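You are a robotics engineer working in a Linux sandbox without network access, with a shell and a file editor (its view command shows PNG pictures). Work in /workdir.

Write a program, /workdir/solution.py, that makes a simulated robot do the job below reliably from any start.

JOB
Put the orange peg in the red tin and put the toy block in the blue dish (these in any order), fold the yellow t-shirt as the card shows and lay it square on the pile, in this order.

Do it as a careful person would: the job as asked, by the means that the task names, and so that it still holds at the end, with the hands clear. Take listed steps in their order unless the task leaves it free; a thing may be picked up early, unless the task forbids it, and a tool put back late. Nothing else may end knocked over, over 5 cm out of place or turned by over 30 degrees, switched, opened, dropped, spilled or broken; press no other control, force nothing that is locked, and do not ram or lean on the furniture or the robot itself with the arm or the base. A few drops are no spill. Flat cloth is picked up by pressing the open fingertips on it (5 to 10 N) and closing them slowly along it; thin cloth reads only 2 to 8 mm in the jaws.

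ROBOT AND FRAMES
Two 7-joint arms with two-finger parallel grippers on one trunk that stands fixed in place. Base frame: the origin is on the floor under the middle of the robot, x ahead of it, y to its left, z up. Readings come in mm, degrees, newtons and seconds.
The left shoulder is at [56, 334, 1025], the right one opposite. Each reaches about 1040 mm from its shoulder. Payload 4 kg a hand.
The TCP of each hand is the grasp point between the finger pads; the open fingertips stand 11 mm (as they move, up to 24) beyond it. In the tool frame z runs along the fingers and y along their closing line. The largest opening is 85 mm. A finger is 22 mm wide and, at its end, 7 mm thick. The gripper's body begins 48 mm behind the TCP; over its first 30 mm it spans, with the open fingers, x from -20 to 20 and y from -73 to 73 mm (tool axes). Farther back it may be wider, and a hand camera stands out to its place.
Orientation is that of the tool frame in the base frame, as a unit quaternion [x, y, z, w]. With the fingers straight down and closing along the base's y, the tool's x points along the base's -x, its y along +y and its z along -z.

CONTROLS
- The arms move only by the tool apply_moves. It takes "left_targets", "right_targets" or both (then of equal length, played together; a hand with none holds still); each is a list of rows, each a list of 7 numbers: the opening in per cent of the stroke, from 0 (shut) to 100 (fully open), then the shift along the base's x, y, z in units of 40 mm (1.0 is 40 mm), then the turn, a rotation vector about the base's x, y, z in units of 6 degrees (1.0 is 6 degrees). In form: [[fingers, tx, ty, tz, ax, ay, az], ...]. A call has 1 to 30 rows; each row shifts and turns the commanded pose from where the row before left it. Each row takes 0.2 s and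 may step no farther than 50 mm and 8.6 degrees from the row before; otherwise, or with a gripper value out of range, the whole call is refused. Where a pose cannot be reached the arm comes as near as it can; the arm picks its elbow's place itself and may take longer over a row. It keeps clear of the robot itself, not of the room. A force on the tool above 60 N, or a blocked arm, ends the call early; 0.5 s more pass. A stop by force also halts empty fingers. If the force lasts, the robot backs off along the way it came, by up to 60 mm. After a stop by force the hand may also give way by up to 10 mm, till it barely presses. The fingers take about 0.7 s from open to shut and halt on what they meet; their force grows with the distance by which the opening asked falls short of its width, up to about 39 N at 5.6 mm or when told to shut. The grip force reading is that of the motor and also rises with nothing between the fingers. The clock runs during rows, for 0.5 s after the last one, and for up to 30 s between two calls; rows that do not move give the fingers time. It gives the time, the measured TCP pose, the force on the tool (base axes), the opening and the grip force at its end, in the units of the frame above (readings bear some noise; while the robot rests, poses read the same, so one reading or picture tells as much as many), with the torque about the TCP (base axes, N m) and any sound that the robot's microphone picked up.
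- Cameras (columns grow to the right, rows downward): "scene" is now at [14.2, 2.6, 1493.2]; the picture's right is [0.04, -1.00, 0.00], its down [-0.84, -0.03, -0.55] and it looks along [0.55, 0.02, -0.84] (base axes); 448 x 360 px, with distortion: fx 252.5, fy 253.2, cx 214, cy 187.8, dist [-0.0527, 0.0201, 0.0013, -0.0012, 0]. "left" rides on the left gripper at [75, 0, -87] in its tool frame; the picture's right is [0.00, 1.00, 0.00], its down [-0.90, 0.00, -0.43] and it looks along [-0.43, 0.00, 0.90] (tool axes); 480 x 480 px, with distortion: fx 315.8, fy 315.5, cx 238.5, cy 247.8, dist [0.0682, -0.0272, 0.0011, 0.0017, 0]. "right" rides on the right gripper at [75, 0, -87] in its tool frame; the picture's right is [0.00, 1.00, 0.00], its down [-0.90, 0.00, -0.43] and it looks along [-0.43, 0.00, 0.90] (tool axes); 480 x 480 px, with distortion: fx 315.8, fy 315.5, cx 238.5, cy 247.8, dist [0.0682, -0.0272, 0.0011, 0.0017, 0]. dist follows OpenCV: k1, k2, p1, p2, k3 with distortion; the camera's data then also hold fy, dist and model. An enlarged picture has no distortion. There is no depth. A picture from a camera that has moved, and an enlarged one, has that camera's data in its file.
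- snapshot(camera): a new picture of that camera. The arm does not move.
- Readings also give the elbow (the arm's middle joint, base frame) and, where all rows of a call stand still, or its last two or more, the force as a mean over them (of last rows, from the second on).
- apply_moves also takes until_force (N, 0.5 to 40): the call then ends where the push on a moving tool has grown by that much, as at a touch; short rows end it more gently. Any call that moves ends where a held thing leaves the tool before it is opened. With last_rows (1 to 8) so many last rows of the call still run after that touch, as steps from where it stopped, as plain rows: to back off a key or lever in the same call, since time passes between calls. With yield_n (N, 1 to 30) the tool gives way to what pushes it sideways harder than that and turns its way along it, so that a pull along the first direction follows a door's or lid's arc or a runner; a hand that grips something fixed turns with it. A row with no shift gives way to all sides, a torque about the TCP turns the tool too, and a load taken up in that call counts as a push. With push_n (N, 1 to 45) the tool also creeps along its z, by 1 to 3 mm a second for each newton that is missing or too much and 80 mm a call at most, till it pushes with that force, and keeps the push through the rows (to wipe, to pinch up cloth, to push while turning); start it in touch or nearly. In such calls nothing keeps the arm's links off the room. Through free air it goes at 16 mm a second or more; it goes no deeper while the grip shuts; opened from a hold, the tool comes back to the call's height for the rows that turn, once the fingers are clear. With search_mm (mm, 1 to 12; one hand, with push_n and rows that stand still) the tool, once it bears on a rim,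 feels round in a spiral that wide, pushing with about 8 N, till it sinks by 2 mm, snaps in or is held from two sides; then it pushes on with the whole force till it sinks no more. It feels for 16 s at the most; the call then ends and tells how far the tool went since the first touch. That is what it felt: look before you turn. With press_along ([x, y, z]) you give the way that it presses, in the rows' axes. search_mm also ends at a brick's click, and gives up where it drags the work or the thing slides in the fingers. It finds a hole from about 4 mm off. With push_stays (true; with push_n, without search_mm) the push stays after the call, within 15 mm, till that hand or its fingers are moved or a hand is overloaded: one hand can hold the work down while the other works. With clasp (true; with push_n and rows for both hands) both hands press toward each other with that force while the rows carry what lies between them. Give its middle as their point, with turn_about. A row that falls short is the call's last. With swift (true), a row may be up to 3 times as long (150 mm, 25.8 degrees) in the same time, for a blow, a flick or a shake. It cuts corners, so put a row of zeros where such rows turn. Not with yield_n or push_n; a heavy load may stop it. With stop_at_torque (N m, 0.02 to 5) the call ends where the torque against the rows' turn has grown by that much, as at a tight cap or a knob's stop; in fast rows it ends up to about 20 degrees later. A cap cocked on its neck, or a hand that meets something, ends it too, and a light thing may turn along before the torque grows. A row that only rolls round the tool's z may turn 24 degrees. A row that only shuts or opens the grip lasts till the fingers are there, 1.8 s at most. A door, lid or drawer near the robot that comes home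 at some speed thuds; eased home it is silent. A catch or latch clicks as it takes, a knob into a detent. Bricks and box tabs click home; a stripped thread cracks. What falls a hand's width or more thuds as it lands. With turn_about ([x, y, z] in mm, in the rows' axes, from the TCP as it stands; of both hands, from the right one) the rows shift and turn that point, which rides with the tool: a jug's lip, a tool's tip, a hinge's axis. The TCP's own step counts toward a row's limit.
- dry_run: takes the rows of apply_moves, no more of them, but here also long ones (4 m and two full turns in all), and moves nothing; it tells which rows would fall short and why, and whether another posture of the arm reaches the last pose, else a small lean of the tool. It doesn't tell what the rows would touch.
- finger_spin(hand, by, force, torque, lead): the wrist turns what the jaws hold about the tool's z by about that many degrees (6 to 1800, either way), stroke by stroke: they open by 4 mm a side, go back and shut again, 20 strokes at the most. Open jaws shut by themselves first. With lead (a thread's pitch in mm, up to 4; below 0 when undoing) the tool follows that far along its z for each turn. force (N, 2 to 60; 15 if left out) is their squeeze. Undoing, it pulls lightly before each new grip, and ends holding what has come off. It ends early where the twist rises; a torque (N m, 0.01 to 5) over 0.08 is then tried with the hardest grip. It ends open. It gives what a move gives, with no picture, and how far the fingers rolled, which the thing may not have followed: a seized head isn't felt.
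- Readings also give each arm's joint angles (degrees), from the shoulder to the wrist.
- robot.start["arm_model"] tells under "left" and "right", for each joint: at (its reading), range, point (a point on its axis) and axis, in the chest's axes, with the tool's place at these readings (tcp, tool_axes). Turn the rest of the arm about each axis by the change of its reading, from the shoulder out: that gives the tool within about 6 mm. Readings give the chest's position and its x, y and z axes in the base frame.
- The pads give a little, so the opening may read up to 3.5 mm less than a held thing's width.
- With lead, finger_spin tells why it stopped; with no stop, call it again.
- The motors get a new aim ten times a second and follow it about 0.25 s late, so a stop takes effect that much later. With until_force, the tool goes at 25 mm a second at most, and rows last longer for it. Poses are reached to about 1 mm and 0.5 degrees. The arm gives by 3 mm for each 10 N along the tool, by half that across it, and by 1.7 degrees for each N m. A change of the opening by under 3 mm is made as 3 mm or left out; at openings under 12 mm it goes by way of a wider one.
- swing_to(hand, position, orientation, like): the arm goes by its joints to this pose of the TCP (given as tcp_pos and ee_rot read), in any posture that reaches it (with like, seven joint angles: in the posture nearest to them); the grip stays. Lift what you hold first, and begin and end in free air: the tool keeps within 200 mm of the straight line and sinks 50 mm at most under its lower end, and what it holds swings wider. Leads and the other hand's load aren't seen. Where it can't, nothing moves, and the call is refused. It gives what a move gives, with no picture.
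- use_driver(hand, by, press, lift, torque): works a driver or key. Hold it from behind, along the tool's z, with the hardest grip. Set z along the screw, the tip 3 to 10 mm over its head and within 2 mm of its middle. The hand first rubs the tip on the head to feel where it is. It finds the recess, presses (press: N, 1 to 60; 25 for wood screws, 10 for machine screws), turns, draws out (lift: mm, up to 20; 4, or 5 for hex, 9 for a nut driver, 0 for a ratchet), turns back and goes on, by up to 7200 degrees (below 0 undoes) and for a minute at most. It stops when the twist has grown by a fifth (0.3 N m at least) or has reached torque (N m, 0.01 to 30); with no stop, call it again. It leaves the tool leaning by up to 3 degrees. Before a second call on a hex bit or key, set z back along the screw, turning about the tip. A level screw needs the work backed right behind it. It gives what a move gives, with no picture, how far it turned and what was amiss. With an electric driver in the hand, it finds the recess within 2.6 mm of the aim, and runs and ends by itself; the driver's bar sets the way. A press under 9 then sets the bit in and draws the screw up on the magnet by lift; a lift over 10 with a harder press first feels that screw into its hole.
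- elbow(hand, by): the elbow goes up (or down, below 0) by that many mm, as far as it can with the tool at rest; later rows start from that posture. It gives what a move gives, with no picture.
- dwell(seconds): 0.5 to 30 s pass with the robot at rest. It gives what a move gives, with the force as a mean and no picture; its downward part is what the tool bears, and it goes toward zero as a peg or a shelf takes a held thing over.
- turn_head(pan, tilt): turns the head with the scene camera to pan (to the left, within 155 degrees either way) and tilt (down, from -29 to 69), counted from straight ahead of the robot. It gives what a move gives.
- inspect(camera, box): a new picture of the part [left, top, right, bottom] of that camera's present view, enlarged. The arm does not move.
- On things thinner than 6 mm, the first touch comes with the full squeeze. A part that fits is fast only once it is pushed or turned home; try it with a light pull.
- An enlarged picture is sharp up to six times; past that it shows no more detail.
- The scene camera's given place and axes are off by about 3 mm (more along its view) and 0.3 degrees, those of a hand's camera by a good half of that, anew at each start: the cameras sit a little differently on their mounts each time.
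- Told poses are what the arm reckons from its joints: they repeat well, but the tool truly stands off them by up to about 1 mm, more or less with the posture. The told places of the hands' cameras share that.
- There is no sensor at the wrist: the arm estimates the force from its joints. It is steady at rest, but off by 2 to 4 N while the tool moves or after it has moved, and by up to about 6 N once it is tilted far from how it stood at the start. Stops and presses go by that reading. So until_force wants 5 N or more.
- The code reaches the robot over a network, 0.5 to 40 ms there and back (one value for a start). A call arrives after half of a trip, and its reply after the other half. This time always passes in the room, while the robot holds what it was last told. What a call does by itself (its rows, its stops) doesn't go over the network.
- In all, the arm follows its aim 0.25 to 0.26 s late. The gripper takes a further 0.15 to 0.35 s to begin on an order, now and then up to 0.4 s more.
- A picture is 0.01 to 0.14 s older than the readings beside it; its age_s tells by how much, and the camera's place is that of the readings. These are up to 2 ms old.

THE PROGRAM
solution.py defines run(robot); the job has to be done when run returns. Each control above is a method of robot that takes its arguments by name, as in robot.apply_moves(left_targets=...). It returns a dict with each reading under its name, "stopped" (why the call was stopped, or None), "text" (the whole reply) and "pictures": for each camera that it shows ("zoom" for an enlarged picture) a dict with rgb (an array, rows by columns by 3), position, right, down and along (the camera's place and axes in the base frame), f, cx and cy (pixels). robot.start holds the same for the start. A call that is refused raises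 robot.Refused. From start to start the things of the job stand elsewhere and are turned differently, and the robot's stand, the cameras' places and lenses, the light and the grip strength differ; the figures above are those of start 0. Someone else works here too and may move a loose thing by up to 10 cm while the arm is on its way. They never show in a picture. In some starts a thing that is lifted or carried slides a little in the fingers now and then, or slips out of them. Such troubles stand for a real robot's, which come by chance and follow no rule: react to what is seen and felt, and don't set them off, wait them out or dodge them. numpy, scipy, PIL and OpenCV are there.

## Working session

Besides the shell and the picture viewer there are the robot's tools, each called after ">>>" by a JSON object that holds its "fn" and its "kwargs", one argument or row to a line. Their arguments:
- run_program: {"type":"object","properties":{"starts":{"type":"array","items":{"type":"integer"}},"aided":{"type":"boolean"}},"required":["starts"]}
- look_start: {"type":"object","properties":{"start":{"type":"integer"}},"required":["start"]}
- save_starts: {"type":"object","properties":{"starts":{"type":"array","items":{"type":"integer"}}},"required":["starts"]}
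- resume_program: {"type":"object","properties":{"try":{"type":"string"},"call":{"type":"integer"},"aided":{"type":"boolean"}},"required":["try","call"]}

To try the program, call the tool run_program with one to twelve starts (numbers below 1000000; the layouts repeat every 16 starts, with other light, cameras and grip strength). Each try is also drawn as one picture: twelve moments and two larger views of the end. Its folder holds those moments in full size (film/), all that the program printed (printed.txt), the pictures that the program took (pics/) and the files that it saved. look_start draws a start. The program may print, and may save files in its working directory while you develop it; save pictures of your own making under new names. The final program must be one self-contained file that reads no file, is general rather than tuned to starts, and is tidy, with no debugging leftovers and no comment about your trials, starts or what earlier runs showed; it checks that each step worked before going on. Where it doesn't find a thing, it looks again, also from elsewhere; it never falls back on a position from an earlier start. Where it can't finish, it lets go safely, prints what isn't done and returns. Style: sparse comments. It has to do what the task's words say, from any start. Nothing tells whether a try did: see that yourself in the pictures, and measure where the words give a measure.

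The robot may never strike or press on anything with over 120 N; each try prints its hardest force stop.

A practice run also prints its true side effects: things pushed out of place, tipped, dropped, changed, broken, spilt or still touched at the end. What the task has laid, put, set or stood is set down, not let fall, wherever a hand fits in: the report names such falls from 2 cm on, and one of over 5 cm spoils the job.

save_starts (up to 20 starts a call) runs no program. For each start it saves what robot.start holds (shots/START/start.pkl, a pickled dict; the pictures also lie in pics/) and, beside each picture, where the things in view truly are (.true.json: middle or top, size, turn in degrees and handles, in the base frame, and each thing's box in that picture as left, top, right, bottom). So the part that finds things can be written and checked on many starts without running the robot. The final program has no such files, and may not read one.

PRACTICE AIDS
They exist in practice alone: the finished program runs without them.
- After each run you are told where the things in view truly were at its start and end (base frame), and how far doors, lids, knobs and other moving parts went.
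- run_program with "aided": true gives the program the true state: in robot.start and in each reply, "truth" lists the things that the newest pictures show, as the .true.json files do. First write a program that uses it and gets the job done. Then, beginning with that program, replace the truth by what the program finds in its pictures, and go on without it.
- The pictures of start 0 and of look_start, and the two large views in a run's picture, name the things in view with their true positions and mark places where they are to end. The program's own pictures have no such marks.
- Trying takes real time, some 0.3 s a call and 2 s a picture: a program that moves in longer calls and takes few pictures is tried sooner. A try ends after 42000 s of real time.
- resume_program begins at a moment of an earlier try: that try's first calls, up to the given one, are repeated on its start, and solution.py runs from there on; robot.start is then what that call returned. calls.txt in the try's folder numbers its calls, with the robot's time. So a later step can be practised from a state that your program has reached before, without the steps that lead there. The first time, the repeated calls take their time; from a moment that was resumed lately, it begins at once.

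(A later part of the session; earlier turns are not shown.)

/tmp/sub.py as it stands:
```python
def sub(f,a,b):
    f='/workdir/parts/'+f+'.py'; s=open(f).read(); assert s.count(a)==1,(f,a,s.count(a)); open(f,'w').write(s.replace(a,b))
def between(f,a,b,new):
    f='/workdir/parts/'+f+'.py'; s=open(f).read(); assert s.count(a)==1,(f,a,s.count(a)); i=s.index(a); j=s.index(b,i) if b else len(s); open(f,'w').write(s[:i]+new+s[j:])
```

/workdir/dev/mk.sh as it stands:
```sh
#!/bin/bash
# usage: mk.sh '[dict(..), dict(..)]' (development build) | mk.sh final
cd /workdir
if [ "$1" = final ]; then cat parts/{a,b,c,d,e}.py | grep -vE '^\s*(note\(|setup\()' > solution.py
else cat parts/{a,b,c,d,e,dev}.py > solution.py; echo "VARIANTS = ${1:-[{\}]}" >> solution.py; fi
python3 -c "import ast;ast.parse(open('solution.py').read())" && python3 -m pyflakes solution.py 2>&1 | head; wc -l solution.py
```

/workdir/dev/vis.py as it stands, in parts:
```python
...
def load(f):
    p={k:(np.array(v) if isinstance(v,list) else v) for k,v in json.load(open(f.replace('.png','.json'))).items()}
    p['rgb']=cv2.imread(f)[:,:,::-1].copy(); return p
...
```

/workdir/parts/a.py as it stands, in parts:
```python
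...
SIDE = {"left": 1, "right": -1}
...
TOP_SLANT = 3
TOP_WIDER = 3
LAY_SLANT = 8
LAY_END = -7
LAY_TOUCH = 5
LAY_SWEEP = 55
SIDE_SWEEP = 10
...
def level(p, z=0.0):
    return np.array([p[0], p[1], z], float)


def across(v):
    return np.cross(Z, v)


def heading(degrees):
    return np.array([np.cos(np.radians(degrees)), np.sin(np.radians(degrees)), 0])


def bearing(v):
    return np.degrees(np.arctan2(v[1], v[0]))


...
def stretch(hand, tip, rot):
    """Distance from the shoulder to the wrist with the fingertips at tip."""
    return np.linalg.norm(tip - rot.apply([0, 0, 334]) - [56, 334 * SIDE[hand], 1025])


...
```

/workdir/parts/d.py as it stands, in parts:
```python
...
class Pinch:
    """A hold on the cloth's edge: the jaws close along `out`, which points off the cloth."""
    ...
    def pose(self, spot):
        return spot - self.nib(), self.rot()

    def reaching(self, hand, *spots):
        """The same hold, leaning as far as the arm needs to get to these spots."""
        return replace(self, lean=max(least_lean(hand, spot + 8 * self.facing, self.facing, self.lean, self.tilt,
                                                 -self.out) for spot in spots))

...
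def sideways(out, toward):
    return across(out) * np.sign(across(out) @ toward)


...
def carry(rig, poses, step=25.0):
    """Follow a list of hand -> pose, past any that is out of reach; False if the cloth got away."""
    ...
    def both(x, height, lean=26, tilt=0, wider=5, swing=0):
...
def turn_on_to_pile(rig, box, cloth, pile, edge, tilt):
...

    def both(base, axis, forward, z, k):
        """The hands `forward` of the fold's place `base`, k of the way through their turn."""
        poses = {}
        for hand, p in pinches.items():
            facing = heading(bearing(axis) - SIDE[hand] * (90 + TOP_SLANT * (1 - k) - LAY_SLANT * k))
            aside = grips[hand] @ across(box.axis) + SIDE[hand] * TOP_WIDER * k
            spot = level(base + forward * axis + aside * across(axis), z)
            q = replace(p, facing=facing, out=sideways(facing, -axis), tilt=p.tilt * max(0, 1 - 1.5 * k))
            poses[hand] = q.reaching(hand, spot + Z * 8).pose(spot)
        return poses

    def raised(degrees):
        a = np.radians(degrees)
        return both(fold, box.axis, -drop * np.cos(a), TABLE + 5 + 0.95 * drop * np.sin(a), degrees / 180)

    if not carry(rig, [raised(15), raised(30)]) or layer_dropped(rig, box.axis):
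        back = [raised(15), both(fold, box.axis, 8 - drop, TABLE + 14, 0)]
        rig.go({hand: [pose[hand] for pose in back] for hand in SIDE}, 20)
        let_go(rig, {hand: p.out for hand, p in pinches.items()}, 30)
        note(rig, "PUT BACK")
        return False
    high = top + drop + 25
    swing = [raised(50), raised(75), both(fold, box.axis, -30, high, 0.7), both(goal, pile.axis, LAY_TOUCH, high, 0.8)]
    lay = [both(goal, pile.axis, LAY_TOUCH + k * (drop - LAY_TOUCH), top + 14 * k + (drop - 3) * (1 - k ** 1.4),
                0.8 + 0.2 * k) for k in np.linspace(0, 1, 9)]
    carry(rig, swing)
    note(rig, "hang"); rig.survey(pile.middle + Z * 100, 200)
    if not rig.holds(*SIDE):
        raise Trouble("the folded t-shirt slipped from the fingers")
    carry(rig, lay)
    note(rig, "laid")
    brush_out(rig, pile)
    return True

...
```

```bash
cd /workdir && cat parts/e.py parts/dev.py && cat dev/top.sh && diff <(cat parts/{a,b,c,d,e,dev}.py) solution.py; cat dev/mock.py; cat dev/sub.py
```

```text
def fold_shirt(rig):
    pile = measure_pile(rig)
    tin = search_for(rig, TIN, 1)
    shirt = spread_shirt(rig, np.array([630, 40, TABLE]))
    edge = table_edge(rig.survey(shirt.hem, 250), shirt.hem)
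    lane = max(pile.corners()[:, 1].max() + CUFF_TOP[1] + 28, min(0, tin.corners()[:, 1].min() - CUFF_TOP[1] - 15))
    note(rig, f"edge {edge} lane {lane}")
    middle = np.array([edge + 190, lane, TABLE])
    for _ in range(3):
        if shirt.face_up:
            turn_face_down(rig, shirt, lane, edge)
            shirt = spread_shirt(rig, middle)
    if shirt.face_up:
        raise Trouble("the t-shirt could not be turned face down")
    if shirt.collar_fallen():
        note(rig, "BRUSH AGAIN")
        brush_collar(rig, shirt)
        shirt = spread_shirt(rig, middle)
    if shirt.collar_fallen():
        raise Trouble("the collar could not be laid flat")

    for side in SIDE.values():
        fold_side(rig, shirt, side, pile.width / 2 - FOLD_SPREAD)

    box, cloth = outline_from_above(rig, shirt.at((200, 0)), TABLE + 6)
    note(rig, f"strip {box}")
    for _ in range(3):
        if box.length > 260:
            fold_hem(rig, box, cloth, edge)
            box, cloth = outline_from_above(rig, middle - 60 * X, TABLE + 8)
            note(rig, f"bundle {box}")
    if box.length > 260:
        raise Trouble("the hem could not be brought up to the collar")

    pile = measure_pile(rig)
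    note(rig, f"pile {pile}")
    for tilt in (15, 20, 24):
        if turn_on_to_pile(rig, box, cloth, pile, edge, tilt):
            finish_on_pile(rig, pile)
            return
        box, cloth = outline_from_above(rig, box.middle, TABLE + 8)
    raise Trouble("the folded t-shirt could not be lifted")


# The job

def set_everything_down(rig):
    """Lower whatever the hands hold until it rests, and open them."""
    full = [hand for hand in SIDE if rig.holds(hand)]
    if full:
        rig.shift({hand: X * max(0, NEAREST + 80 - rig.tip(hand)[0]) for hand in full})
        rig.move({hand: [(level(rig.tip(hand), TABLE + 8), None)] for hand in full}, 10, until_force=8)
        rig.jaws({hand: min(rig.width(hand) + 20, 85) for hand in full}, 3)
        rig.shift({hand: Z * 80 for hand in full})
        rig.shake(*full)


def get_ready(rig):
    rig.now = rig.robot.turn_head(pan=0, tilt=50)
    rig.scene = rig.snapshot("scene")
    for hand in SIDE:
        rig.unwind(hand)


def attempt(rig, name, step, *arguments):
    """Do a step; if it fails, say so and let go."""
    try:
        step(rig, *arguments)
    except (Trouble, rig.robot.Refused) as trouble:
        note(rig, f"TROUBLE {name}: {trouble}")
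        print(f"Not done: {name} ({trouble}).")
        with suppress(Trouble, rig.robot.Refused):
            set_everything_down(rig)


def run(robot):
    rig = Rig(robot)
    setup(robot)
    attempt(rig, "bringing the arms to rest", get_ready)
    attempt(rig, "putting the peg in the tin", stow, PEG, TIN, 1)
    attempt(rig, "putting the block in the dish", stow, BLOCK, DISH, -1)
    attempt(rig, "folding the t-shirt on to the pile", fold_shirt)
    attempt(rig, "taking the hands clear", Rig.park)

import time
np.set_printoptions(precision=2, suppress=True)
T0 = time.time()
def setup(robot):
    k = PICK(robot) % len(VARIANTS)
    globals().update(VARIANTS[k]); open("log.txt", "a").write(f"variant {k} \n")
def PICK(robot):
    return int(round(robot.start["pictures"]["left"]["f"] * 10 + robot.start["pictures"]["scene"]["f"] * 10))
def note(rig, tag):
    n = rig.now; i = lambda v: [int(round(x)) for x in v]
    open("log.txt", "a").write(" ".join([f"{tag} t={n['t']} rt={time.time()-T0:.0f}", "STOP " + str(n["stopped"])[:100] if n["stopped"] else ""]
        + [f"| {h[0]} {i(rig.tip(h))} F{i(rig.force(h))} w{rig.width(h)}" for h in SIDE if np.linalg.norm(rig.tip(h)-rest_pose(h)[0])>15]) + "\n")
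def peek(rig, *cams):
    for c in cams: rig.snapshot(c)
_send = Rig.send
def _logged(self, rows, **o):
    ok = _send(self, rows, **o)
    if (not ok and "until_force" not in o) or "heard" in self.now["text"] or "sound" in self.now["text"]:
        note(self, "!! " + " / ".join(l[:160] for l in self.now["text"].splitlines() if any(w in l for w in ("short", "sound", "heard", "slid", "reach"))) + " q" + str([[int(a) for a in self.now[h+"_joint angles"]] for h in rows]))
    return ok
Rig.send = _logged
#!/bin/bash
# usage: top.sh < def lay(rig, both, drop, pile); resumes at 'hang'
cd /workdir; cat parts/{a,b,c,d,e,dev}.py > solution.py
python3 - >> solution.py <<'P'
import glob,re
print("from numpy import array\nPILES = {")
for f in glob.glob('/workdir/runs/044*/log.txt'):
    L=open(f).read(); m=re.findall(r'^pile (Box\(.*\)) t=',L,re.M); t=re.findall(r'^hang t=([0-9.]+)',L,re.M)
    if m and t: print(f"  {t[-1]}: {m[-1]},")
print("}")
P
cat >> solution.py
cat >> solution.py <<'P'

def run(robot):
    rig = Rig(robot); rig.gap = {h: 0 for h in SIDE}
    rig.scene = rig.snapshot("scene")
    pile = PILES[min(PILES, key=lambda t: abs(t - rig.now["t"]))]
    note(rig, f"pile {pile}")
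    sp = {h: rig.tip(h) + rig.rot(h).apply([-11, 0, 0]) for h in SIDE}; top = pile.middle[2]
    drop = np.mean([s[2] for s in sp.values()]) - top - 25
    def both(forward, z, k=1, tilt=0):
        poses = {}
        for hand in SIDE:
            facing = heading(bearing(pile.axis) - SIDE[hand] * (90 - 8 * k))
            spot = level(sp[hand] + (forward - 5) * pile.axis, top + z)
            poses[hand] = Pinch(spot, sideways(facing, -pile.axis), facing, 36, 0, tilt).reaching(hand, spot + Z * 8).pose(spot)
        return poses
    lay(rig, both, drop, pile)
    note(rig, f"end {overhangs(rig, pile).round().ravel()}")
P
1187a1188,1223
> from numpy import array
> PILES = {
>   277.1: Box(middle=array([ 525.75, -427.5 ,  801.  ]), axis=array([1., 0., 0.]), length=198.0, width=180.0),
>   273.5: Box(middle=array([ 531.  , -282.25,  798.34]), axis=array([1., 0., 0.]), length=200.0, width=182.0),
>   279.6: Box(middle=array([ 577.75, -330.5 ,  798.98]), axis=array([1., 0., 0.]), length=198.0, width=180.0),
>   274.2: Box(middle=array([ 528.22, -433.65,  802.66]), axis=array([1.  , 0.01, 0.  ]), length=198.60333251953125, width=181.27891540527344),
>   274.9: Box(middle=array([ 530.  , -331.75,  799.58]), axis=array([1., 0., 0.]), length=198.0, width=180.0),
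>   267.0: Box(middle=array([ 527.94, -330.39,  799.66]), axis=array([1.  , 0.01, 0.  ]), length=201.0, width=183.0),
>   274.7: Box(middle=array([ 526.25, -329.5 ,  803.45]), axis=array([1., 0., 0.]), length=197.0, width=180.0),
>   275.2: Box(middle=array([ 527.67, -282.87,  798.  ]), axis=array([1.  , 0.01, 0.  ]), length=197.669189453125, width=181.258544921875),
>   274.9: Box(middle=array([ 529.6 , -281.31,  799.3 ]), axis=array([1.  , 0.01, 0.  ]), length=200.0, width=182.0),
>   297.3: Box(middle=array([ 526.  , -380.5 ,  796.63]), axis=array([1., 0., 0.]), length=199.0, width=182.0),
>   272.8: Box(middle=array([ 531.85, -330.08,  800.4 ]), axis=array([1.  , 0.01, 0.  ]), length=199.0, width=183.0),
>   282.3: Box(middle=array([ 527.41, -330.84,  800.64]), axis=array([1.  , 0.01, 0.  ]), length=196.6848602294922, width=180.19760131835938),
> }
> def lay(rig, both, drop, pile):
>     ps = [both(-8 + (drop + 8) * np.sin(a), 12 * np.sin(a) + (drop - 5) * np.cos(a), 1, -30 * np.sin(a)) for a in np.linspace(0, np.pi / 2, 10)]
>     carry(rig, [both(-8, drop + 25)] + ps + [both(drop, 12, 1, -10)]); note(rig, "laid"); rig.survey(pile.middle, 140)
>     brush_out(rig, pile)
> 
> def run(robot):
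>     rig = Rig(robot); rig.gap = {h: 0 for h in SIDE}
>     rig.scene = rig.snapshot("scene")
>     pile = PILES[min(PILES, key=lambda t: abs(t - rig.now["t"]))]
>     note(rig, f"pile {pile}")
>     sp = {h: rig.tip(h) + rig.rot(h).apply([-11, 0, 0]) for h in SIDE}; top = pile.middle[2]
>     drop = np.mean([s[2] for s in sp.values()]) - top - 25
>     def both(forward, z, k=1, tilt=0):
>         poses = {}
>         for hand in SIDE:
>             facing = heading(bearing(pile.axis) - SIDE[hand] * (90 - 8 * k))
>             spot = level(sp[hand] + (forward - 5) * pile.axis, top + z)
>             poses[hand] = Pinch(spot, sideways(facing, -pile.axis), facing, 36, 0, tilt).reaching(hand, spot + Z * 8).pose(spot)
>         return poses
>     lay(rig, both, drop, pile)
>     note(rig, f"end {overhangs(rig, pile).round().ravel()}")
import sys,json,pickle,os,traceback
os.chdir('/tmp')
src=open('/workdir/solution.py').read()
def trial(start):
    G={'__name__':'m'}; exec(src,G); np,cv2,R=G['np'],G['cv2'],G['Rotation']
    S=pickle.load(open(f'/workdir/shots/{start}/start.pkl','rb'))
    T={t['name']:t for t in json.load(open(f'/workdir/shots/{start}/pics/000_scene.true.json'))['things'] if 'centre' in t}
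    oc=np.array(T['yellow t-shirt']['own_corners'],float); hem=oc[:2].mean(0); edge=440 if start==3 else 390
    pile=np.array(T['folded green t-shirt']['centre'],float); lane=max(0,pile[1]+352)
    Sh,Bx=G['Shirt'],G['Box']; X=np.array([1.,0,0])
    st={'up':1,'poly':Sh(hem,G['unit'](np.array(T['yellow t-shirt']['neck'])-hem),np.ones(2)).outline()}
    rect=lambda x,y,z,l,w: Bx(np.array([x,y,z],float),X,l,w).corners()
    def render(c,size):
        im=np.full(size[::-1]+(3,),90,np.uint8)
        def poly(P,col): cv2.fillPoly(im,[np.int32(G['project'](c,np.array(P,float))*16)],col,cv2.LINE_AA,4)
        for x in range(edge,1000,50):
            for y in range(-700,700,50): poly(rect(x+25,y+25,740,52,52),(190,185,175))
        poly(rect(*T['red tin']['centre'],120,120),(170,60,55)); poly(rect(pile[0],pile[1],801,199,180),(90,125,100)); poly(st['poly'],(170,130,50))
        if st['up']: poly(rect(hem[0]+300,hem[1],743,60,60),(170,60,55))
        return dict(c,rgb=im)
    class M:
        start=S; Refused=KeyboardInterrupt
        def __init__(s): s.n={k:v for k,v in S.items()}; s.n['stopped']=None; s.n['text']=''; s.reset()
        def reset(s): s.lo={h:999 for h in('left','right')}; s.hi={h:0 for h in s.lo}; s.near=999; s.low=999; s.cam=[999,-999]; s.bad={}
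        def cam_of(s,h):
            r=R.from_quat(s.n[h+'_ee_rot']); return dict(position=s.n[h+'_tcp_pos']+r.apply([75,0,-87]),right=r.apply([0,1,0]),down=r.apply([-.903,0,-.43]),along=r.apply([-.43,0,.903]),f=315.,cx=240.,cy=240.)
        def apply_moves(s,left_targets=None,right_targets=None,**k):
            rows={h:r for h,r in(('left',left_targets),('right',right_targets)) if r}
            assert len({len(r) for r in rows.values()})==1 and 1<=len(list(rows.values())[0])<=30
            n=s.n=dict(s.n)
            for i in range(len(list(rows.values())[0])):
                for h,r in rows.items():
                    r=np.array(r[i]); assert np.linalg.norm(r[1:4])*40<=(150 if k.get("swift") else 50.01) and np.linalg.norm(r[4:])*6<=8.6 and 0<=r[0]<=100,r
                    n[h+'_tcp_pos']=np.array(n[h+'_tcp_pos'])+r[1:4]*40; q=R.from_rotvec(r[4:]*6,degrees=True)*R.from_quat(n[h+'_ee_rot']); n[h+'_ee_rot']=q.as_quat(); n[h+'_gripper_width']=max(3,r[0]*.85)
                    d=G['stretch'](h,n[h+'_tcp_pos']+q.apply([0,0,24]),q); s.lo[h]=min(s.lo[h],d); s.hi[h]=max(s.hi[h],d)
                    if d>715 or d<275: s.bad[h+'/'+'<'.join(f.name for f in traceback.extract_stack()[-4:-7:-1])]=int(d)
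                    b=G['bearing'](q.apply(X))*G['SIDE'][h]; s.cam=[min(s.cam[0],b),max(s.cam[1],b)]
                P=[n[h+'_tcp_pos']+R.from_quat(n[h+'_ee_rot']).apply([[0,0,-z] for z in range(60,320,20)]+[[75,0,-87]]) for h in s.lo]
                s.near=min(s.near,np.linalg.norm(P[0][:,None]-P[1][None],axis=-1).min())
            return n
        def swing_to(s,hand,position,orientation,like): s.n=dict(s.n); s.n[hand+'_tcp_pos']=np.array(position); s.n[hand+'_ee_rot']=orientation; return s.n
        def turn_head(s,pan,tilt): return s.n
        def dwell(s,seconds): return s.n
        def snapshot(s,camera):
            c={k:v for k,v in S['pictures']['scene'].items() if k not in('dist','fy')} if camera=='scene' else s.cam_of(camera)
            return {'pictures':{camera:render(c,(448,360) if camera=='scene' else (480,480))}}
        def inspect(s,camera,box):
            c={k:v for k,v in S['pictures']['scene'].items() if k not in('dist','fy')}; k=min(448/(box[2]-box[0]),358/(box[3]-box[1]))
            c.update(f=c['f']*k,cx=(c['cx']-(box[0]+box[2])/2)*k+224,cy=(c['cy']-(box[1]+box[3])/2)*k+179); return {'pictures':{'zoom':render(c,(448,358))}}
    m=M(); sides=[0]
    def note(rig,tag):
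        w=tag.split()[0]
        if w in('low','strip','bundle','end','TROUBLE') : print(f"  {w:6}",'L %3d-%3d R %3d-%3d near %3d cam %d..%d'%(m.lo['left'],m.hi['left'],m.lo['right'],m.hi['right'],m.near,*m.cam),m.bad or '',tag if w=='TROUBLE' else ''); m.reset()
        if w=='low': st['poly']=Sh(np.array([edge+370,lane,743.]),-X,np.ones(2)).outline(); st['up']=0
        if w=='shut' and not st['up'] and sides[0]<4:
            P=st['poly']; sg=1 if sides[0]<2 else -1; k=((P[:,1]-lane)*sg>90)&((P[:,0]>edge+300)|(sides[0]%2==1)); P[k,1]=lane+90*sg; sides[0]+=1
        if w=='over': st['poly']=rect(edge+128,lane,750,198,180)
        if w=='laid': st['poly']=rect(pile[0],pile[1],811,198,180)
    G['note']=note; G['layer_dropped']=lambda *a:False; G['stow']=lambda *a:Bx(np.array(T['red tin']['centre'],float),X,120,120); print('start',start); G['run'](m)
for a in sys.argv[1:]: trial(int(a))
def sub(f,a,b):
    f='/workdir/parts/'+f+'.py'; s=open(f).read(); assert s.count(a)==1,(f,a,s.count(a)); open(f,'w').write(s.replace(a,b))
def between(f,a,b,new):
    f='/workdir/parts/'+f+'.py'; s=open(f).read(); assert s.count(a)==1,(f,a,s.count(a)); i=s.index(a); j=s.index(b,i) if b else len(s); open(f,'w').write(s[:i]+new+s[j:])
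```

```bash
cd /workdir && cat parts/b.py parts/c.py
```

```text
# Seeing

# Log ratios (red/green, green/blue) against the white of the table.
COLOURS = {"table": [(0, 0)], "shirt": [(0.24, 0.81), (0.28, 1.1)], "red": [(0.93, 0.11), (1.3, 0.2)],
           "orange": [(0.58, 0.55), (0.75, 0.85)], "green": [(-0.32, 0.2)], "blue": [(-0.42, -0.32), (-0.8, -0.43)],
           "wood": [(0.1, 0.3)], "letter": [(-0.3, 0.55)]}


def project(picture, points):
    d = points - np.asarray(picture["position"])
    depth = np.maximum(d @ picture["along"], 1)
    x, y = d @ picture["right"] / depth, d @ picture["down"] / depth
    if "dist" in picture:
        k1, k2, p1, p2, k3 = picture["dist"]
        r = x * x + y * y
        s = 1 + np.minimum(r, 2.5) * (k1 + np.minimum(r, 2.5) * (k2 + np.minimum(r, 2.5) * k3))
        x, y = x * s + 2 * p1 * x * y + p2 * (r + 2 * x * x), y * s + p1 * (r + 2 * y * y) + 2 * p2 * x * y
    return np.stack([picture["f"] * x + picture["cx"], picture.get("fy", picture["f"]) * y + picture["cy"]], -1)


def chroma(rgb):
    log = np.log(rgb.astype(np.float32) + 3)
    return log[..., :2] - log[..., 1:]


def white_of(picture):
    """The chroma of the bright, pale parts of a picture."""
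    rgb = cv2.blur(picture["rgb"], (5, 5)).reshape(-1, 3)
    tint, light = chroma(rgb), rgb.mean(1)
    pale = (np.linalg.norm(tint - (0.03, 0.07), axis=1) < 0.2) & (light > 60) & (rgb.max(1) < 250)
    if pale.mean() < 0.02:
        return np.array([0.03, 0.07])
    return np.median(tint[pale & (light >= np.median(light[pale]))], axis=0)


class Plan:
    """A picture as seen from straight above at height z, a millimetre to the cell, sorted by colour."""

    def __init__(self, picture, middle, half, z=CLOTH):
        self.corner, self.z = np.round(middle[:2]) - half, z
        cells = np.moveaxis(np.indices((2 * half + 1,) * 2), 0, -1)
        pixels = project(picture, self.place(cells)).astype(np.float32)
        self.seen = ((pixels >= 1) & (pixels <= np.array(picture["rgb"].shape[1::-1]) - 2)).all(-1)
        self.rgb = cv2.remap(cv2.GaussianBlur(picture["rgb"], (0, 0), 0.8), pixels, None, cv2.INTER_LINEAR)
        self.tint = chroma(self.rgb) - white_of(picture)
        far = [np.min([np.linalg.norm(self.tint - c, axis=-1) for c in shades], 0) for shades in COLOURS.values()]
        self.dark = self.rgb.max(-1) < 45
        self.label = np.where(self.seen & ~self.dark, np.argmin(far, 0), -1)

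    def place(self, cells):
        return np.concatenate([cells + self.corner, np.full(cells.shape[:-1] + (1,), self.z)], -1)

    def points(self, mask):
        return self.place(np.argwhere(mask))

    def sample(self, grid, points):
        return ndimage.map_coordinates(grid.astype(np.float32), np.moveaxis(points[..., :2] - self.corner, -1, 0),
                                       order=1)

    def mask(self, *names):
        return np.isin(self.label, [list(COLOURS).index(name) for name in names])

    def shirt(self):
        """The yellow shirt with its print."""
        found = blobs(self.mask("shirt"), 2)
        if not found:
            return np.zeros_like(self.seen)
        rim = morph(found[0], cv2.MORPH_DILATE, 4) & (self.tint[..., 1] > 0.33) & (self.label >= 0)
        return ndimage.binary_fill_holes(morph(found[0] | rim, cv2.MORPH_CLOSE, 4))


def morph(mask, operation, radius):
    disc = cv2.getStructuringElement(cv2.MORPH_ELLIPSE, (2 * radius + 1,) * 2)
    return cv2.morphologyEx(mask.astype(np.uint8), operation, disc) > 0


def blobs(mask, radius):
    """The parts of a mask that are thicker than a disc, the largest first."""
    labels, count = ndimage.label(morph(mask, cv2.MORPH_OPEN, radius))
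    areas = np.bincount(labels.ravel(), minlength=count + 1)[1:]
    return [labels == i + 1 for i in np.argsort(-areas)[:12] if areas[i] > 150]


@dataclass
class Box:
    middle: np.ndarray
    axis: np.ndarray
    length: float
    width: float

    def corners(self):
        return np.array([self.middle + i * self.length / 2 * self.axis + j * self.width / 2 * across(self.axis)
                         for i, j in ((1, 1), (1, -1), (-1, -1), (-1, 1))])

    def distance(self, points):
        d = np.abs((points - self.middle) @ np.stack([self.axis, across(self.axis)], 1))
        return np.linalg.norm(np.maximum(d - (self.length / 2, self.width / 2), 0), axis=-1)

    def along(self, direction):
        """The same box, with the side nearest to a direction as its axis."""
        quarters = int(round((bearing(direction) - bearing(self.axis)) / 90))
        sizes = (self.width, self.length) if quarters % 2 else (self.length, self.width)
        return Box(self.middle, heading(bearing(self.axis) + 90 * quarters), *sizes)


def box_round(points):
    middle, (a, b), angle = cv2.minAreaRect(points[:, :2].astype(np.float32))
    return Box(level(middle, points[0, 2]), heading(angle if a >= b else angle + 90), max(a, b), min(a, b))


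@dataclass
class Kind:
    """What a thing looks like: its colours, its height and the limits of its outline."""
    name: str
    colours: tuple
    height: float
    lengths: tuple
    widths: tuple


PEG = Kind("orange peg", ("orange",), 17, (55, 115), (12, 55))
BLOCK = Kind("toy block", ("wood", "letter"), 32, (24, 75), (22, 60))
TIN = Kind("red tin", ("red",), 40, (95, 200), (90, 180))
DISH = Kind("blue dish", ("blue",), 20, (75, 150), (65, 130))


def find(kind, picture, middle, half, floor=TABLE):
    """The outline of a thing in a picture, or None."""
    plan = Plan(picture, middle, half, floor + kind.height / 2)
    mask = plan.mask(*kind.colours)
    for other in {"green", "shirt", "red"} - set(kind.colours):
        mask &= ~morph(morph(plan.mask(other), cv2.MORPH_OPEN, 10), cv2.MORPH_DILATE, 3)
    mask = morph(morph(mask, cv2.MORPH_OPEN, 1), cv2.MORPH_CLOSE, 8 if kind is PEG else 3)
    shirt, found = plan.shirt(), []
    for blob in blobs(mask, 8 if kind is BLOCK else 2):
        box = box_round(plan.points(blob))
        filled = ndimage.binary_fill_holes(blob).sum() / (box.length * box.width)
        fits = kind.lengths[0] < box.length < kind.lengths[1] and kind.widths[0] < box.width < kind.widths[1]
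        ring = morph(blob, cv2.MORPH_DILATE, 14) & ~morph(blob, cv2.MORPH_DILATE, 5)
        distinct = (kind is not BLOCK or plan.mask("letter", "green")[blob].mean() > 0.02
                    or plan.mask("table", "blue")[ring].mean() > 0.7 and plan.tint[blob, 0].mean() > 0.15)
        if fits and distinct and filled > 0.5 and shirt[blob].mean() < 0.5 and box.middle[0] > NEAREST:
            found.append(box)
    return min(found, key=lambda box: np.linalg.norm(level(box.middle - middle)), default=None)


def rim_error(vessel, picture, box, facing):
    """How far a vessel's far and side rims are from its outline; the hand hides the near one."""
    plan, box = Plan(picture, box.middle, 130, TABLE + vessel.height), box.along(facing)
    found = blobs(morph(plan.mask(*vessel.colours), cv2.MORPH_CLOSE, 3), 1)
    if not found:
        return np.inf
    own = (plan.points(found[0]) - box.middle) @ np.stack([box.axis, across(box.axis)], 1)
    return np.abs([own[:, 0].max() - box.length / 2, own[:, 1].max() - box.width / 2,
                   own[:, 1].min() + box.width / 2]).max()


def find_pile(picture, middle, half, z):
    """The top of the pile, if it lies at height z."""
    plan = Plan(picture, middle, half, z)
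    for blob in blobs(morph(plan.mask("green"), cv2.MORPH_CLOSE, 3), 8):
        box = box_round(plan.points(blob)).along(X)
        if min(box.length, box.width) > 120:
            return box
    return None


def table_edge(picture, inside):
    """How far ahead the table begins, given a point near its front."""
    plan = Plan(picture, inside, 250, TABLE)
    light = np.log(plan.rgb.astype(np.float32) + 10)
    change = np.abs(ndimage.gaussian_filter1d(light, 1.5, axis=0, order=1)).sum(-1)
    profile = np.percentile(change, 30, axis=1)[150:245]
    peaks = np.flatnonzero((profile == ndimage.maximum_filter1d(profile, 7)) & (profile > 0.3 * profile.max()))
    return plan.corner[0] + 150 + peaks[-1]


# Half of a t-shirt's outline: from the hem along the shirt, and out from its middle.
HEM_CORNER, ARMPIT, CUFF_LOW, CUFF_TOP, SHOULDER, COLLAR, NECK = OUTLINE = np.array(
    [(0, 151), (236, 151), (225, 186), (306, 230), (364, 123), (399, 50), (385, 25)], float)


@dataclass
class Shirt:
    hem: np.ndarray
    axis: np.ndarray
    scale: np.ndarray
    match: float = 0.0
    face_up: bool = False

    def at(self, point, side=1):
        """A point of the outline; side is 1 on the robot's left."""
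        u, v = np.asarray(point) * self.scale
        return self.hem + u * self.axis + v * self.out(side)

    def out(self, side):
        return across(self.axis) * np.sign(self.axis[0]) * side

    def collar_fallen(self):
        return self.scale[0] < 0.925 and self.match < 0.935

    def outline(self):
        return np.array([self.at(p) for p in OUTLINE] + [self.at(p, -1) for p in OUTLINE[::-1]])


def fit_shirt(plan):
    """The pose of the spread shirt, or None."""
    mask = plan.shirt()
    if mask.sum() < 40000:
        return None
    centre = plan.points(mask).mean(0)

    def placed(p):
        axis = heading(p[2])
        return Shirt(centre + [p[0], p[1], 0] - 200 * axis, axis, 1 + np.array(p[3:]) / 200)

    def misfit(p):
        drawn = np.zeros(mask.shape, np.uint8)
        cv2.fillPoly(drawn, [np.int32((placed(p).outline()[:, :2] - plan.corner)[:, ::-1] * 16)], 1, shift=4)
        return np.count_nonzero(drawn ^ mask) / np.count_nonzero(mask)

    guess = np.array(min(([0, 0, a, 0, 0] for a in range(0, 360, 10)), key=misfit), float)
    best = optimize.minimize(misfit, guess, method="Nelder-Mead", options={
        "initial_simplex": guess + np.r_[np.zeros((1, 5)), 6 * np.eye(5)], "xatol": 0.2, "fatol": 1e-3})
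    return replace(placed(best.x), match=1 - best.fun, face_up=(plan.mask("red") & mask).sum() > 800)


def edge_offset(plan, mask, point, out, reach=30, half=10):
    """How far beyond point, along out, the cloth ends; None if its edge isn't in sight."""
    steps = np.arange(-reach, reach + 1.0)
    grid = point + steps[:, None, None] * out + np.arange(-half, half + 1.0)[:, None] * across(out)
    cloth = plan.sample(mask, grid) > 0.5
    clear = plan.sample(plan.seen & ~plan.dark, grid) > 0.5
    ends = [np.flatnonzero(line)[-1] for line in cloth.T if line.any()]
    ends = [steps[i] + 0.5 for i in ends if i < len(steps) - 4 and clear[i + 4].mean() > 0.5]
    return float(np.median(ends)) if len(ends) > half else None


# Looking for things

def shoulder_line(hand, point):
    return unit(level(point - [56, 334 * SIDE[hand], 0]))


def look_down(rig, hand, middle, radius, height, facing=None):
    """A picture from the hand's camera, from straight above, with the fingers out of the way."""
    facing = shoulder_line(hand, middle) if facing is None else facing
    rot = attitude(facing, 25)
    tip = level(middle, TABLE + height - 132) - facing * max(radius - 10, 35)
    rig.travel({hand: (within_reach(hand, tip, rot), rot)}, tip[2])
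    return rig.snapshot(hand)


def search(rig, finder, name, sides=(1, -1, 0)):
    """finder(picture, middle, half), tried over the table with the scene camera and then with the hands."""
    rig.park()
    for side in sides:
        middle = np.array([620, 340 * side, TABLE])
        found = finder(rig.survey(middle, 260), middle, 280)
        if found:
            return found
    for side in sides:
        hand = "left" if side >= 0 else "right"
        for x in (520, 690):
            middle = np.array([x, 340 * side, TABLE])
            found = finder(look_down(rig, hand, middle, 70, 360, X), middle, 280)
            if found:
                return found
        rig.park(hand)
    raise Trouble(f"the {name} was not found")


def search_for(rig, kind, side):
    return search(rig, lambda *view: find(kind, *view), kind.name, (side, -side, 0))


def search_pile(rig):
    return search(rig, lambda *view: find_pile(*view, TABLE + 60), "pile", (-1, 1, 0))


def measure_pile(rig):
    """The top of the pile, its height from two views."""
    for height in (330, 380, 420):
        pile = search_pile(rig)
        views = [look_down(rig, "right", pile.middle + Y * y, 100, height, X) for y in (70, -70)]
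        (_, left, eye), (_, right, _) = (view["position"] for view in views)
        z = pile.middle[2]
        for _ in range(2):
            boxes = [find_pile(view, pile.middle, 200, z) for view in views]
            if None in boxes:
                break
            z = eye - (eye - z) * (left - right) / (left - right - (boxes[0].middle - boxes[1].middle)[1])
        if None not in boxes and abs(z - pile.middle[2]) < 40:
            # The outline is that of the top shirt's rounded edge, half way up its thickness.
            return Box(level((boxes[0].middle + boxes[1].middle) / 2, z + 12), unit(boxes[0].axis + boxes[1].axis),
                       boxes[0].length + 7, boxes[0].width + 7)
    raise Trouble("the pile could not be measured")


def close_look(rig, hand, kind, box):
    """A thing's outline from straight above it, following it if it has been moved."""
    small = kind.height * kind.lengths[1] < 2500
    height = 230 if small else 270
    for _ in range(5):
        picture = look_down(rig, hand, box.middle, box.length / 2, height)
        found = find(kind, picture, box.middle, 220)
        if found and np.linalg.norm(level(found.middle - box.middle)) < 25:
            return found
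        box, height = found or box, height if found else height + 60
    return None


# The peg and the block

def grip_height(kind, lean, floor):
    """Where the fingertips are while they hold a thing that stands on a floor."""
    return floor + 1 + kind.height / 4 + 10 * np.sin(np.radians(lean))


def choose_grasp(hand, kind, box, goal, obstacles):
    """The direction and lean of a grasp that has room and reaches both places."""
    options = []
    for quarter in range(0, 360, 90 if kind is BLOCK else 180):
        facing = heading(bearing(box.axis) + quarter)
        if facing @ shoulder_line(hand, box.middle) < -0.3:
            continue
        lean = max(least_lean(hand, level(box.middle, TABLE + 20), facing),
                   least_lean(hand, level(goal, TABLE + 20), shoulder_line(hand, goal)))
        fingers = box.middle + np.outer((-55, -30, 30, 55), across(facing))
        room = min([other.distance(fingers).min() for other in obstacles] + [25])
        options.append((2 * room - lean + facing[0], facing, lean))
    return max(options, key=lambda option: option[0])[1:]


def pick(rig, hand, kind, box, vessel, target, pile):
    """True once the thing is in the fingers and lifted."""
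    facing, lean = choose_grasp(hand, kind, box, target.middle, (pile, target))
    floor = TABLE + VESSEL_FLOOR * (target.distance(box.middle) == 0)
    rot, low = attitude(facing, lean), grip_height(kind, lean, floor)
    grasp = level(box.middle, low) + facing * np.tan(np.radians(lean)) * kind.height / 4
    clear = max(kind.height, vessel.height * (target.distance(box.middle) < 55), 60 * (pile.distance(box.middle) < 55))
    rig.jaws({hand: min(box.width, 36) + 24})
    rig.travel({hand: (grasp + Z * 75, rot)}, TABLE + 90)
    again = find(kind, rig.snapshot(hand), box.middle, 150, floor)
    if not again or np.linalg.norm(level(again.middle - box.middle)) > 10:
        return False
    rig.go({hand: [(grasp + Z * (clear + 2), rot)]})
    if not rig.move({hand: [(grasp, rot)]}, 5, until_force=8) and rig.tip(hand)[2] > low + kind.height / 4:
        rig.shift({hand: Z * 90})
        return False
    rig.jaws({hand: 0})
    rig.shift({hand: Z * 20}, 10)
    note(rig, "picked")
    return rig.width(hand) > 5


def set_down(rig, hand, kind, vessel, box, pile):
    """Carry the held thing low to the vessel and lower it to the floor there; True once it is let go."""
    lean = np.degrees(np.arccos(min(1, -rig.rot(hand).apply(Z)[2])))
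    low = grip_height(kind, lean, TABLE + VESSEL_FLOOR)
    for _ in range(5):
        rot = attitude(shoulder_line(hand, box.middle), lean)
        above = level(box.middle, low + vessel.height + 11)
        blocked = pile.distance(np.linspace(rig.tip(hand), above)).min() < 45
        rig.travel({hand: (above, rot)}, low + 75 if blocked else above[2])
        error = rim_error(vessel, rig.snapshot(hand), box, rot.apply(X))
        note(rig, f"vessel {error:.0f}")
        if error < 18:
            if rig.move({hand: [(level(box.middle, low + 12), rot)]}, 5, until_force=8):
                rig.move({hand: [(level(box.middle, low - 6), rot)]}, 1.5, until_force=6)
            if rig.tip(hand)[2] < low + 14 and rig.width(hand) > 5:
                rig.jaws({hand: rig.width(hand) + 14}, 3)
                rig.shift({hand: Z * 20}, 10)
                rig.shift({hand: Z * 80})
                return True
        if rig.width(hand) < 5:
            return False
        box = close_look(rig, hand, vessel, box) or search_for(rig, vessel, SIDE[hand])
    raise Trouble(f"the {kind.name} did not reach the floor of the {vessel.name}")


def lies_in(rig, hand, kind, vessel, box):
    box = close_look(rig, hand, vessel, box)
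    found = box and find(kind, rig.snapshot(hand), box.middle, 120, TABLE + VESSEL_FLOOR)
    return bool(found) and replace(box, length=box.length - 25, width=box.width - 25).distance(found.middle) == 0


def stow(rig, kind, vessel, side):
    """Put a thing into its vessel."""
    for _ in range(6):
        pile, target, box = search_pile(rig), search_for(rig, vessel, side), search_for(rig, kind, side)
        hand = "left" if (target.middle + box.middle)[1] > 0 else "right"
        try:
            target = close_look(rig, hand, vessel, target)
            box = target and close_look(rig, hand, kind, box)
            if not box:
                continue
            if pick(rig, hand, kind, box, vessel, target, pile):
                placed = set_down(rig, hand, kind, vessel, target, pile)
            else:
                placed = target.distance(box.middle) == 0
            if placed and lies_in(rig, hand, kind, vessel, target):
                return
        except Trouble:
            if rig.holds(hand):
                raise
        note(rig, "AGAIN")
    raise Trouble(f"the {kind.name} is not in the {vessel.name}")
```

```bash
cd /workdir && cat > /tmp/r.py <<'P'
import json,glob
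src=''.join(open(f'/workdir/parts/{p}.py').read() for p in 'abcde')
exec(src)
seen=set()
for f in sorted(glob.glob('/workdir/shots/*/pics/000_scene.true.json'),key=lambda s:int(s.split('/')[3])):
    n=int(f.split('/')[3])
    if n>15: continue
    T={t['name']:t for t in json.load(open(f))['things'] if 'centre' in t}
    pile=np.array(T['folded green t-shirt']['centre'],float); top=801
    L=205; drop=145
    goal=pile+X*(-7-L/2); s=f"{n:2d} {pile[:2].round()} "
    for hand in SIDE:
        s+=' '+hand[0]
        for a,tr in ((0,0),(30,15),(60,26),(90,30),(90,10),(90,0)):
            a=np.radians(a)
            facing=heading(-SIDE[hand]*82)
            spot=level(goal+X*(-8+(drop+8)*np.sin(a))+Y*SIDE[hand]*49, top+12*np.sin(a)+(drop-5)*np.cos(a))
            q=Pinch(spot,sideways(facing,-X),facing,36,0,-tr).reaching(hand,spot+Z*8)
            s+=f" {q.lean:.0f}/{stretch(hand,*q.pose(spot)):.0f}"
    print(s)
P
python3 /tmp/r.py; ls runs | tail -12; grep -h -E "^(pile|hang|laid|!!|end)" runs/05[45]*/log.txt | cut -c1-260
```

```text
 0 [ 531. -280.]  l 36/539 36/628 36/695 38/710 36/652 36/619 r 36/424 36/543 36/625 36/653 36/567 36/521
 1 [ 531. -380.]  l 36/614 36/692 45/710 51/708 38/706 36/685 r 36/475 36/585 36/664 36/691 36/608 36/564
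 2 [ 531. -330.]  l 36/576 36/659 39/709 44/710 36/682 36/651 r 36/447 36/562 36/643 36/670 36/586 36/540
 3 [ 580. -330.]  l 36/605 36/695 48/709 55/708 40/705 36/688 r 36/485 36/605 36/688 43/711 36/630 36/585
 4 [ 531. -330.]  l 36/576 36/659 39/709 44/710 36/682 36/651 r 36/447 36/562 36/643 36/670 36/586 36/540
 5 [ 530. -330.]  l 36/575 36/658 39/708 44/709 36/681 36/650 r 36/447 36/561 36/642 36/669 36/585 36/539
 6 [ 530. -380.]  l 36/613 36/691 45/709 51/707 37/709 36/684 r 36/474 36/585 36/663 36/690 36/607 36/563
 7 [ 530. -330.]  l 36/575 36/658 39/708 44/709 36/681 36/650 r 36/447 36/561 36/642 36/669 36/585 36/539
 8 [ 531. -380.]  l 36/614 36/692 45/710 51/708 38/706 36/685 r 36/475 36/585 36/664 36/691 36/608 36/564
 9 [ 530. -430.]  l 36/653 40/706 52/708 58/709 46/706 39/707 r 36/506 36/611 36/687 55/713 36/632 36/589
10 [ 530. -430.]  l 36/653 40/706 52/708 58/709 46/706 39/707 r 36/506 36/611 36/687 55/713 36/632 36/589
11 [ 531. -330.]  l 36/576 36/659 39/709 44/710 36/682 36/651 r 36/447 36/562 36/643 36/670 36/586 36/540
12 [ 546. -338.]  l 36/590 36/675 43/707 48/710 36/699 36/667 r 36/463 36/579 36/660 36/687 36/603 36/557
13 [ 531. -280.]  l 36/539 36/628 36/695 38/710 36/652 36/619 r 36/424 36/543 36/625 36/653 36/567 36/521
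14 [ 530. -280.]  l 36/539 36/628 36/695 38/709 36/652 36/618 r 36/423 36/542 36/624 36/652 36/566 36/520
15 [ 530. -330.]  l 36/575 36/658 39/708 44/709 36/681 36/650 r 36/447 36/561 36/642 36/669 36/585 36/539
044_start58
045_start43
046_start50
047_start42
048_start50
049_start42
050_start45
051_start48
052_start45
053_start48
054_start45
055_start48
pile Box(middle=array([ 529.6 , -281.31,  799.3 ]), axis=array([1.  , 0.01, 0.  ]), length=200.0, width=182.0) t=274.9 rt=911  | l [424, -249, 977] F[-1, 0, 0] w6.4 | r [424, -326, 977] F[2, 0, -3] w5.8
laid t=280.2 rt=992  | l [566, -247, 819] F[2, -1, 0] w6.4 | r [567, -323, 819] F[1, 0, 2] w5.8
end [ 1.  3. -5. -4.] t=301.6 rt=1052  | r [530, -372, 918] F[0, -2, -1] w40.3
pile Box(middle=array([ 531.  , -282.25,  798.34]), axis=array([1., 0., 0.]), length=200.0, width=182.0) t=273.5 rt=913  | l [428, -231, 974] F[0, 0, -2] w7.6 | r [428, -308, 974] F[-2, 0, 2] w4.8
laid t=278.3 rt=1000  | l [568, -230, 818] F[1, 0, 2] w7.6 | r [568, -308, 817] F[-4, -1, 6] w4.8
end [-3.  1.  3.  1.] t=299.4 rt=1095  | r [531, -372, 918] F[-1, -3, 0] w40.0
```

```bash
cd /workdir/dev && cp -r ../parts parts_055 && python3 - <<'P'
from sub import *
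between('d','    def both(base, axis, forward, z, k):','    def raised(degrees):','''    def both(base, axis, forward, z, k, trail=0):
        """The hands `forward` of the fold's place `base`, k of the way through their turn, the fingers trailing."""
        poses = {}
        for hand, p in pinches.items():
            facing = heading(bearing(axis) - SIDE[hand] * (90 + TOP_SLANT * (1 - k) - LAY_SLANT * k))
            aside = grips[hand] @ across(box.axis) + SIDE[hand] * TOP_WIDER * k
            spot = level(base + forward * axis + aside * across(axis), z)
            q = replace(p, facing=facing, out=sideways(facing, -axis), tilt=p.tilt * max(0, 1 - 1.5 * k) - trail)
            q = q.reaching(hand, spot + Z * 8)
            if q.lean > 46 and trail > 0:
                return both(base, axis, forward, z, k, trail - 2)
            poses[hand] = q.pose(spot)
        return poses

''')
between('d','    swing = [raised(50)','    carry(rig, swing)','''    swing = [raised(50), raised(75), both(fold, box.axis, -30, high, 0.7), both(goal, pile.axis, -8, high, 1)]
    # The fold touches down first, and a quarter circle about it keeps the cloth taut.
    lay = [both(goal, pile.axis, (drop + 8) * np.sin(a) - 8, top + 12 * np.sin(a) + (drop - 5) * np.cos(a), 1,
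                30 * np.sin(a)) for a in np.linspace(0, np.pi / 2, 10)] + [both(goal, pile.axis, drop, top + 12, 1, 10)]
''')
sub('a','LAY_TOUCH = 5\n','')
P
cd .. && dev/mk.sh '[dict()]' && python3 dev/mock.py 3 10 0
```

```text
python3.13: No module named pyflakes
1191 solution.py
start 3
  low    L 373-710 R 364-710 near 156 cam -180..0  
  strip  L 334-716 R 349-719 near 167 cam -115..27 {'left/shake<let_go<fold_side': 716, 'right/shake<let_go<fold_side': 719, 'right/<genexpr><move<go': 715} 
  bundle L 420-699 R 459-703 near 135 cam -115..0  
  TROUBLE L 378-722 R 330-704 near  84 cam -103..0 {'left/<genexpr><move<brush_out': 721, 'left/shake<brush_out<turn_on_to_pile': 722} TROUBLE folding the t-shirt on to the pile: the t-shirt does not lie front up on the pile
Not done: folding the t-shirt on to the pile (the t-shirt does not lie front up on the pile).
start 10
  low    L 345-707 R 326-704 near 155 cam -180..180  
  strip  L 304-718 R 288-717 near 167 cam -115..28 {'left/shake<let_go<fold_side': 718, 'left/<genexpr><move<go': 716, 'right/shake<let_go<fold_side': 717, 'right/<genexpr><move<go': 715} 
  bundle L 367-684 R 371-684 near 133 cam -105..0  
  TROUBLE L 336-713 R 294-693 near  84 cam -103..0  TROUBLE folding the t-shirt on to the pile: the t-shirt does not lie front up on the pile
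Not done: folding the t-shirt on to the pile (the t-shirt does not lie front up on the pile).
start 0
  low    L 310-698 R 327-706 near 156 cam -179..180  
  strip  L 275-718 R 331-716 near 168 cam -115..27 {'left/shake<let_go<fold_side': 718, 'left/<genexpr><move<go': 715, 'right/shake<let_go<fold_side': 716} 
  bundle L 368-680 R 391-695 near 133 cam -105..0  
  TROUBLE L 323-710 R 289-657 near  84 cam -103..0  TROUBLE folding the t-shirt on to the pile: the t-shirt does not lie front up on the pile
Not done: folding the t-shirt on to the pile (the t-shirt does not lie front up on the pile).
```

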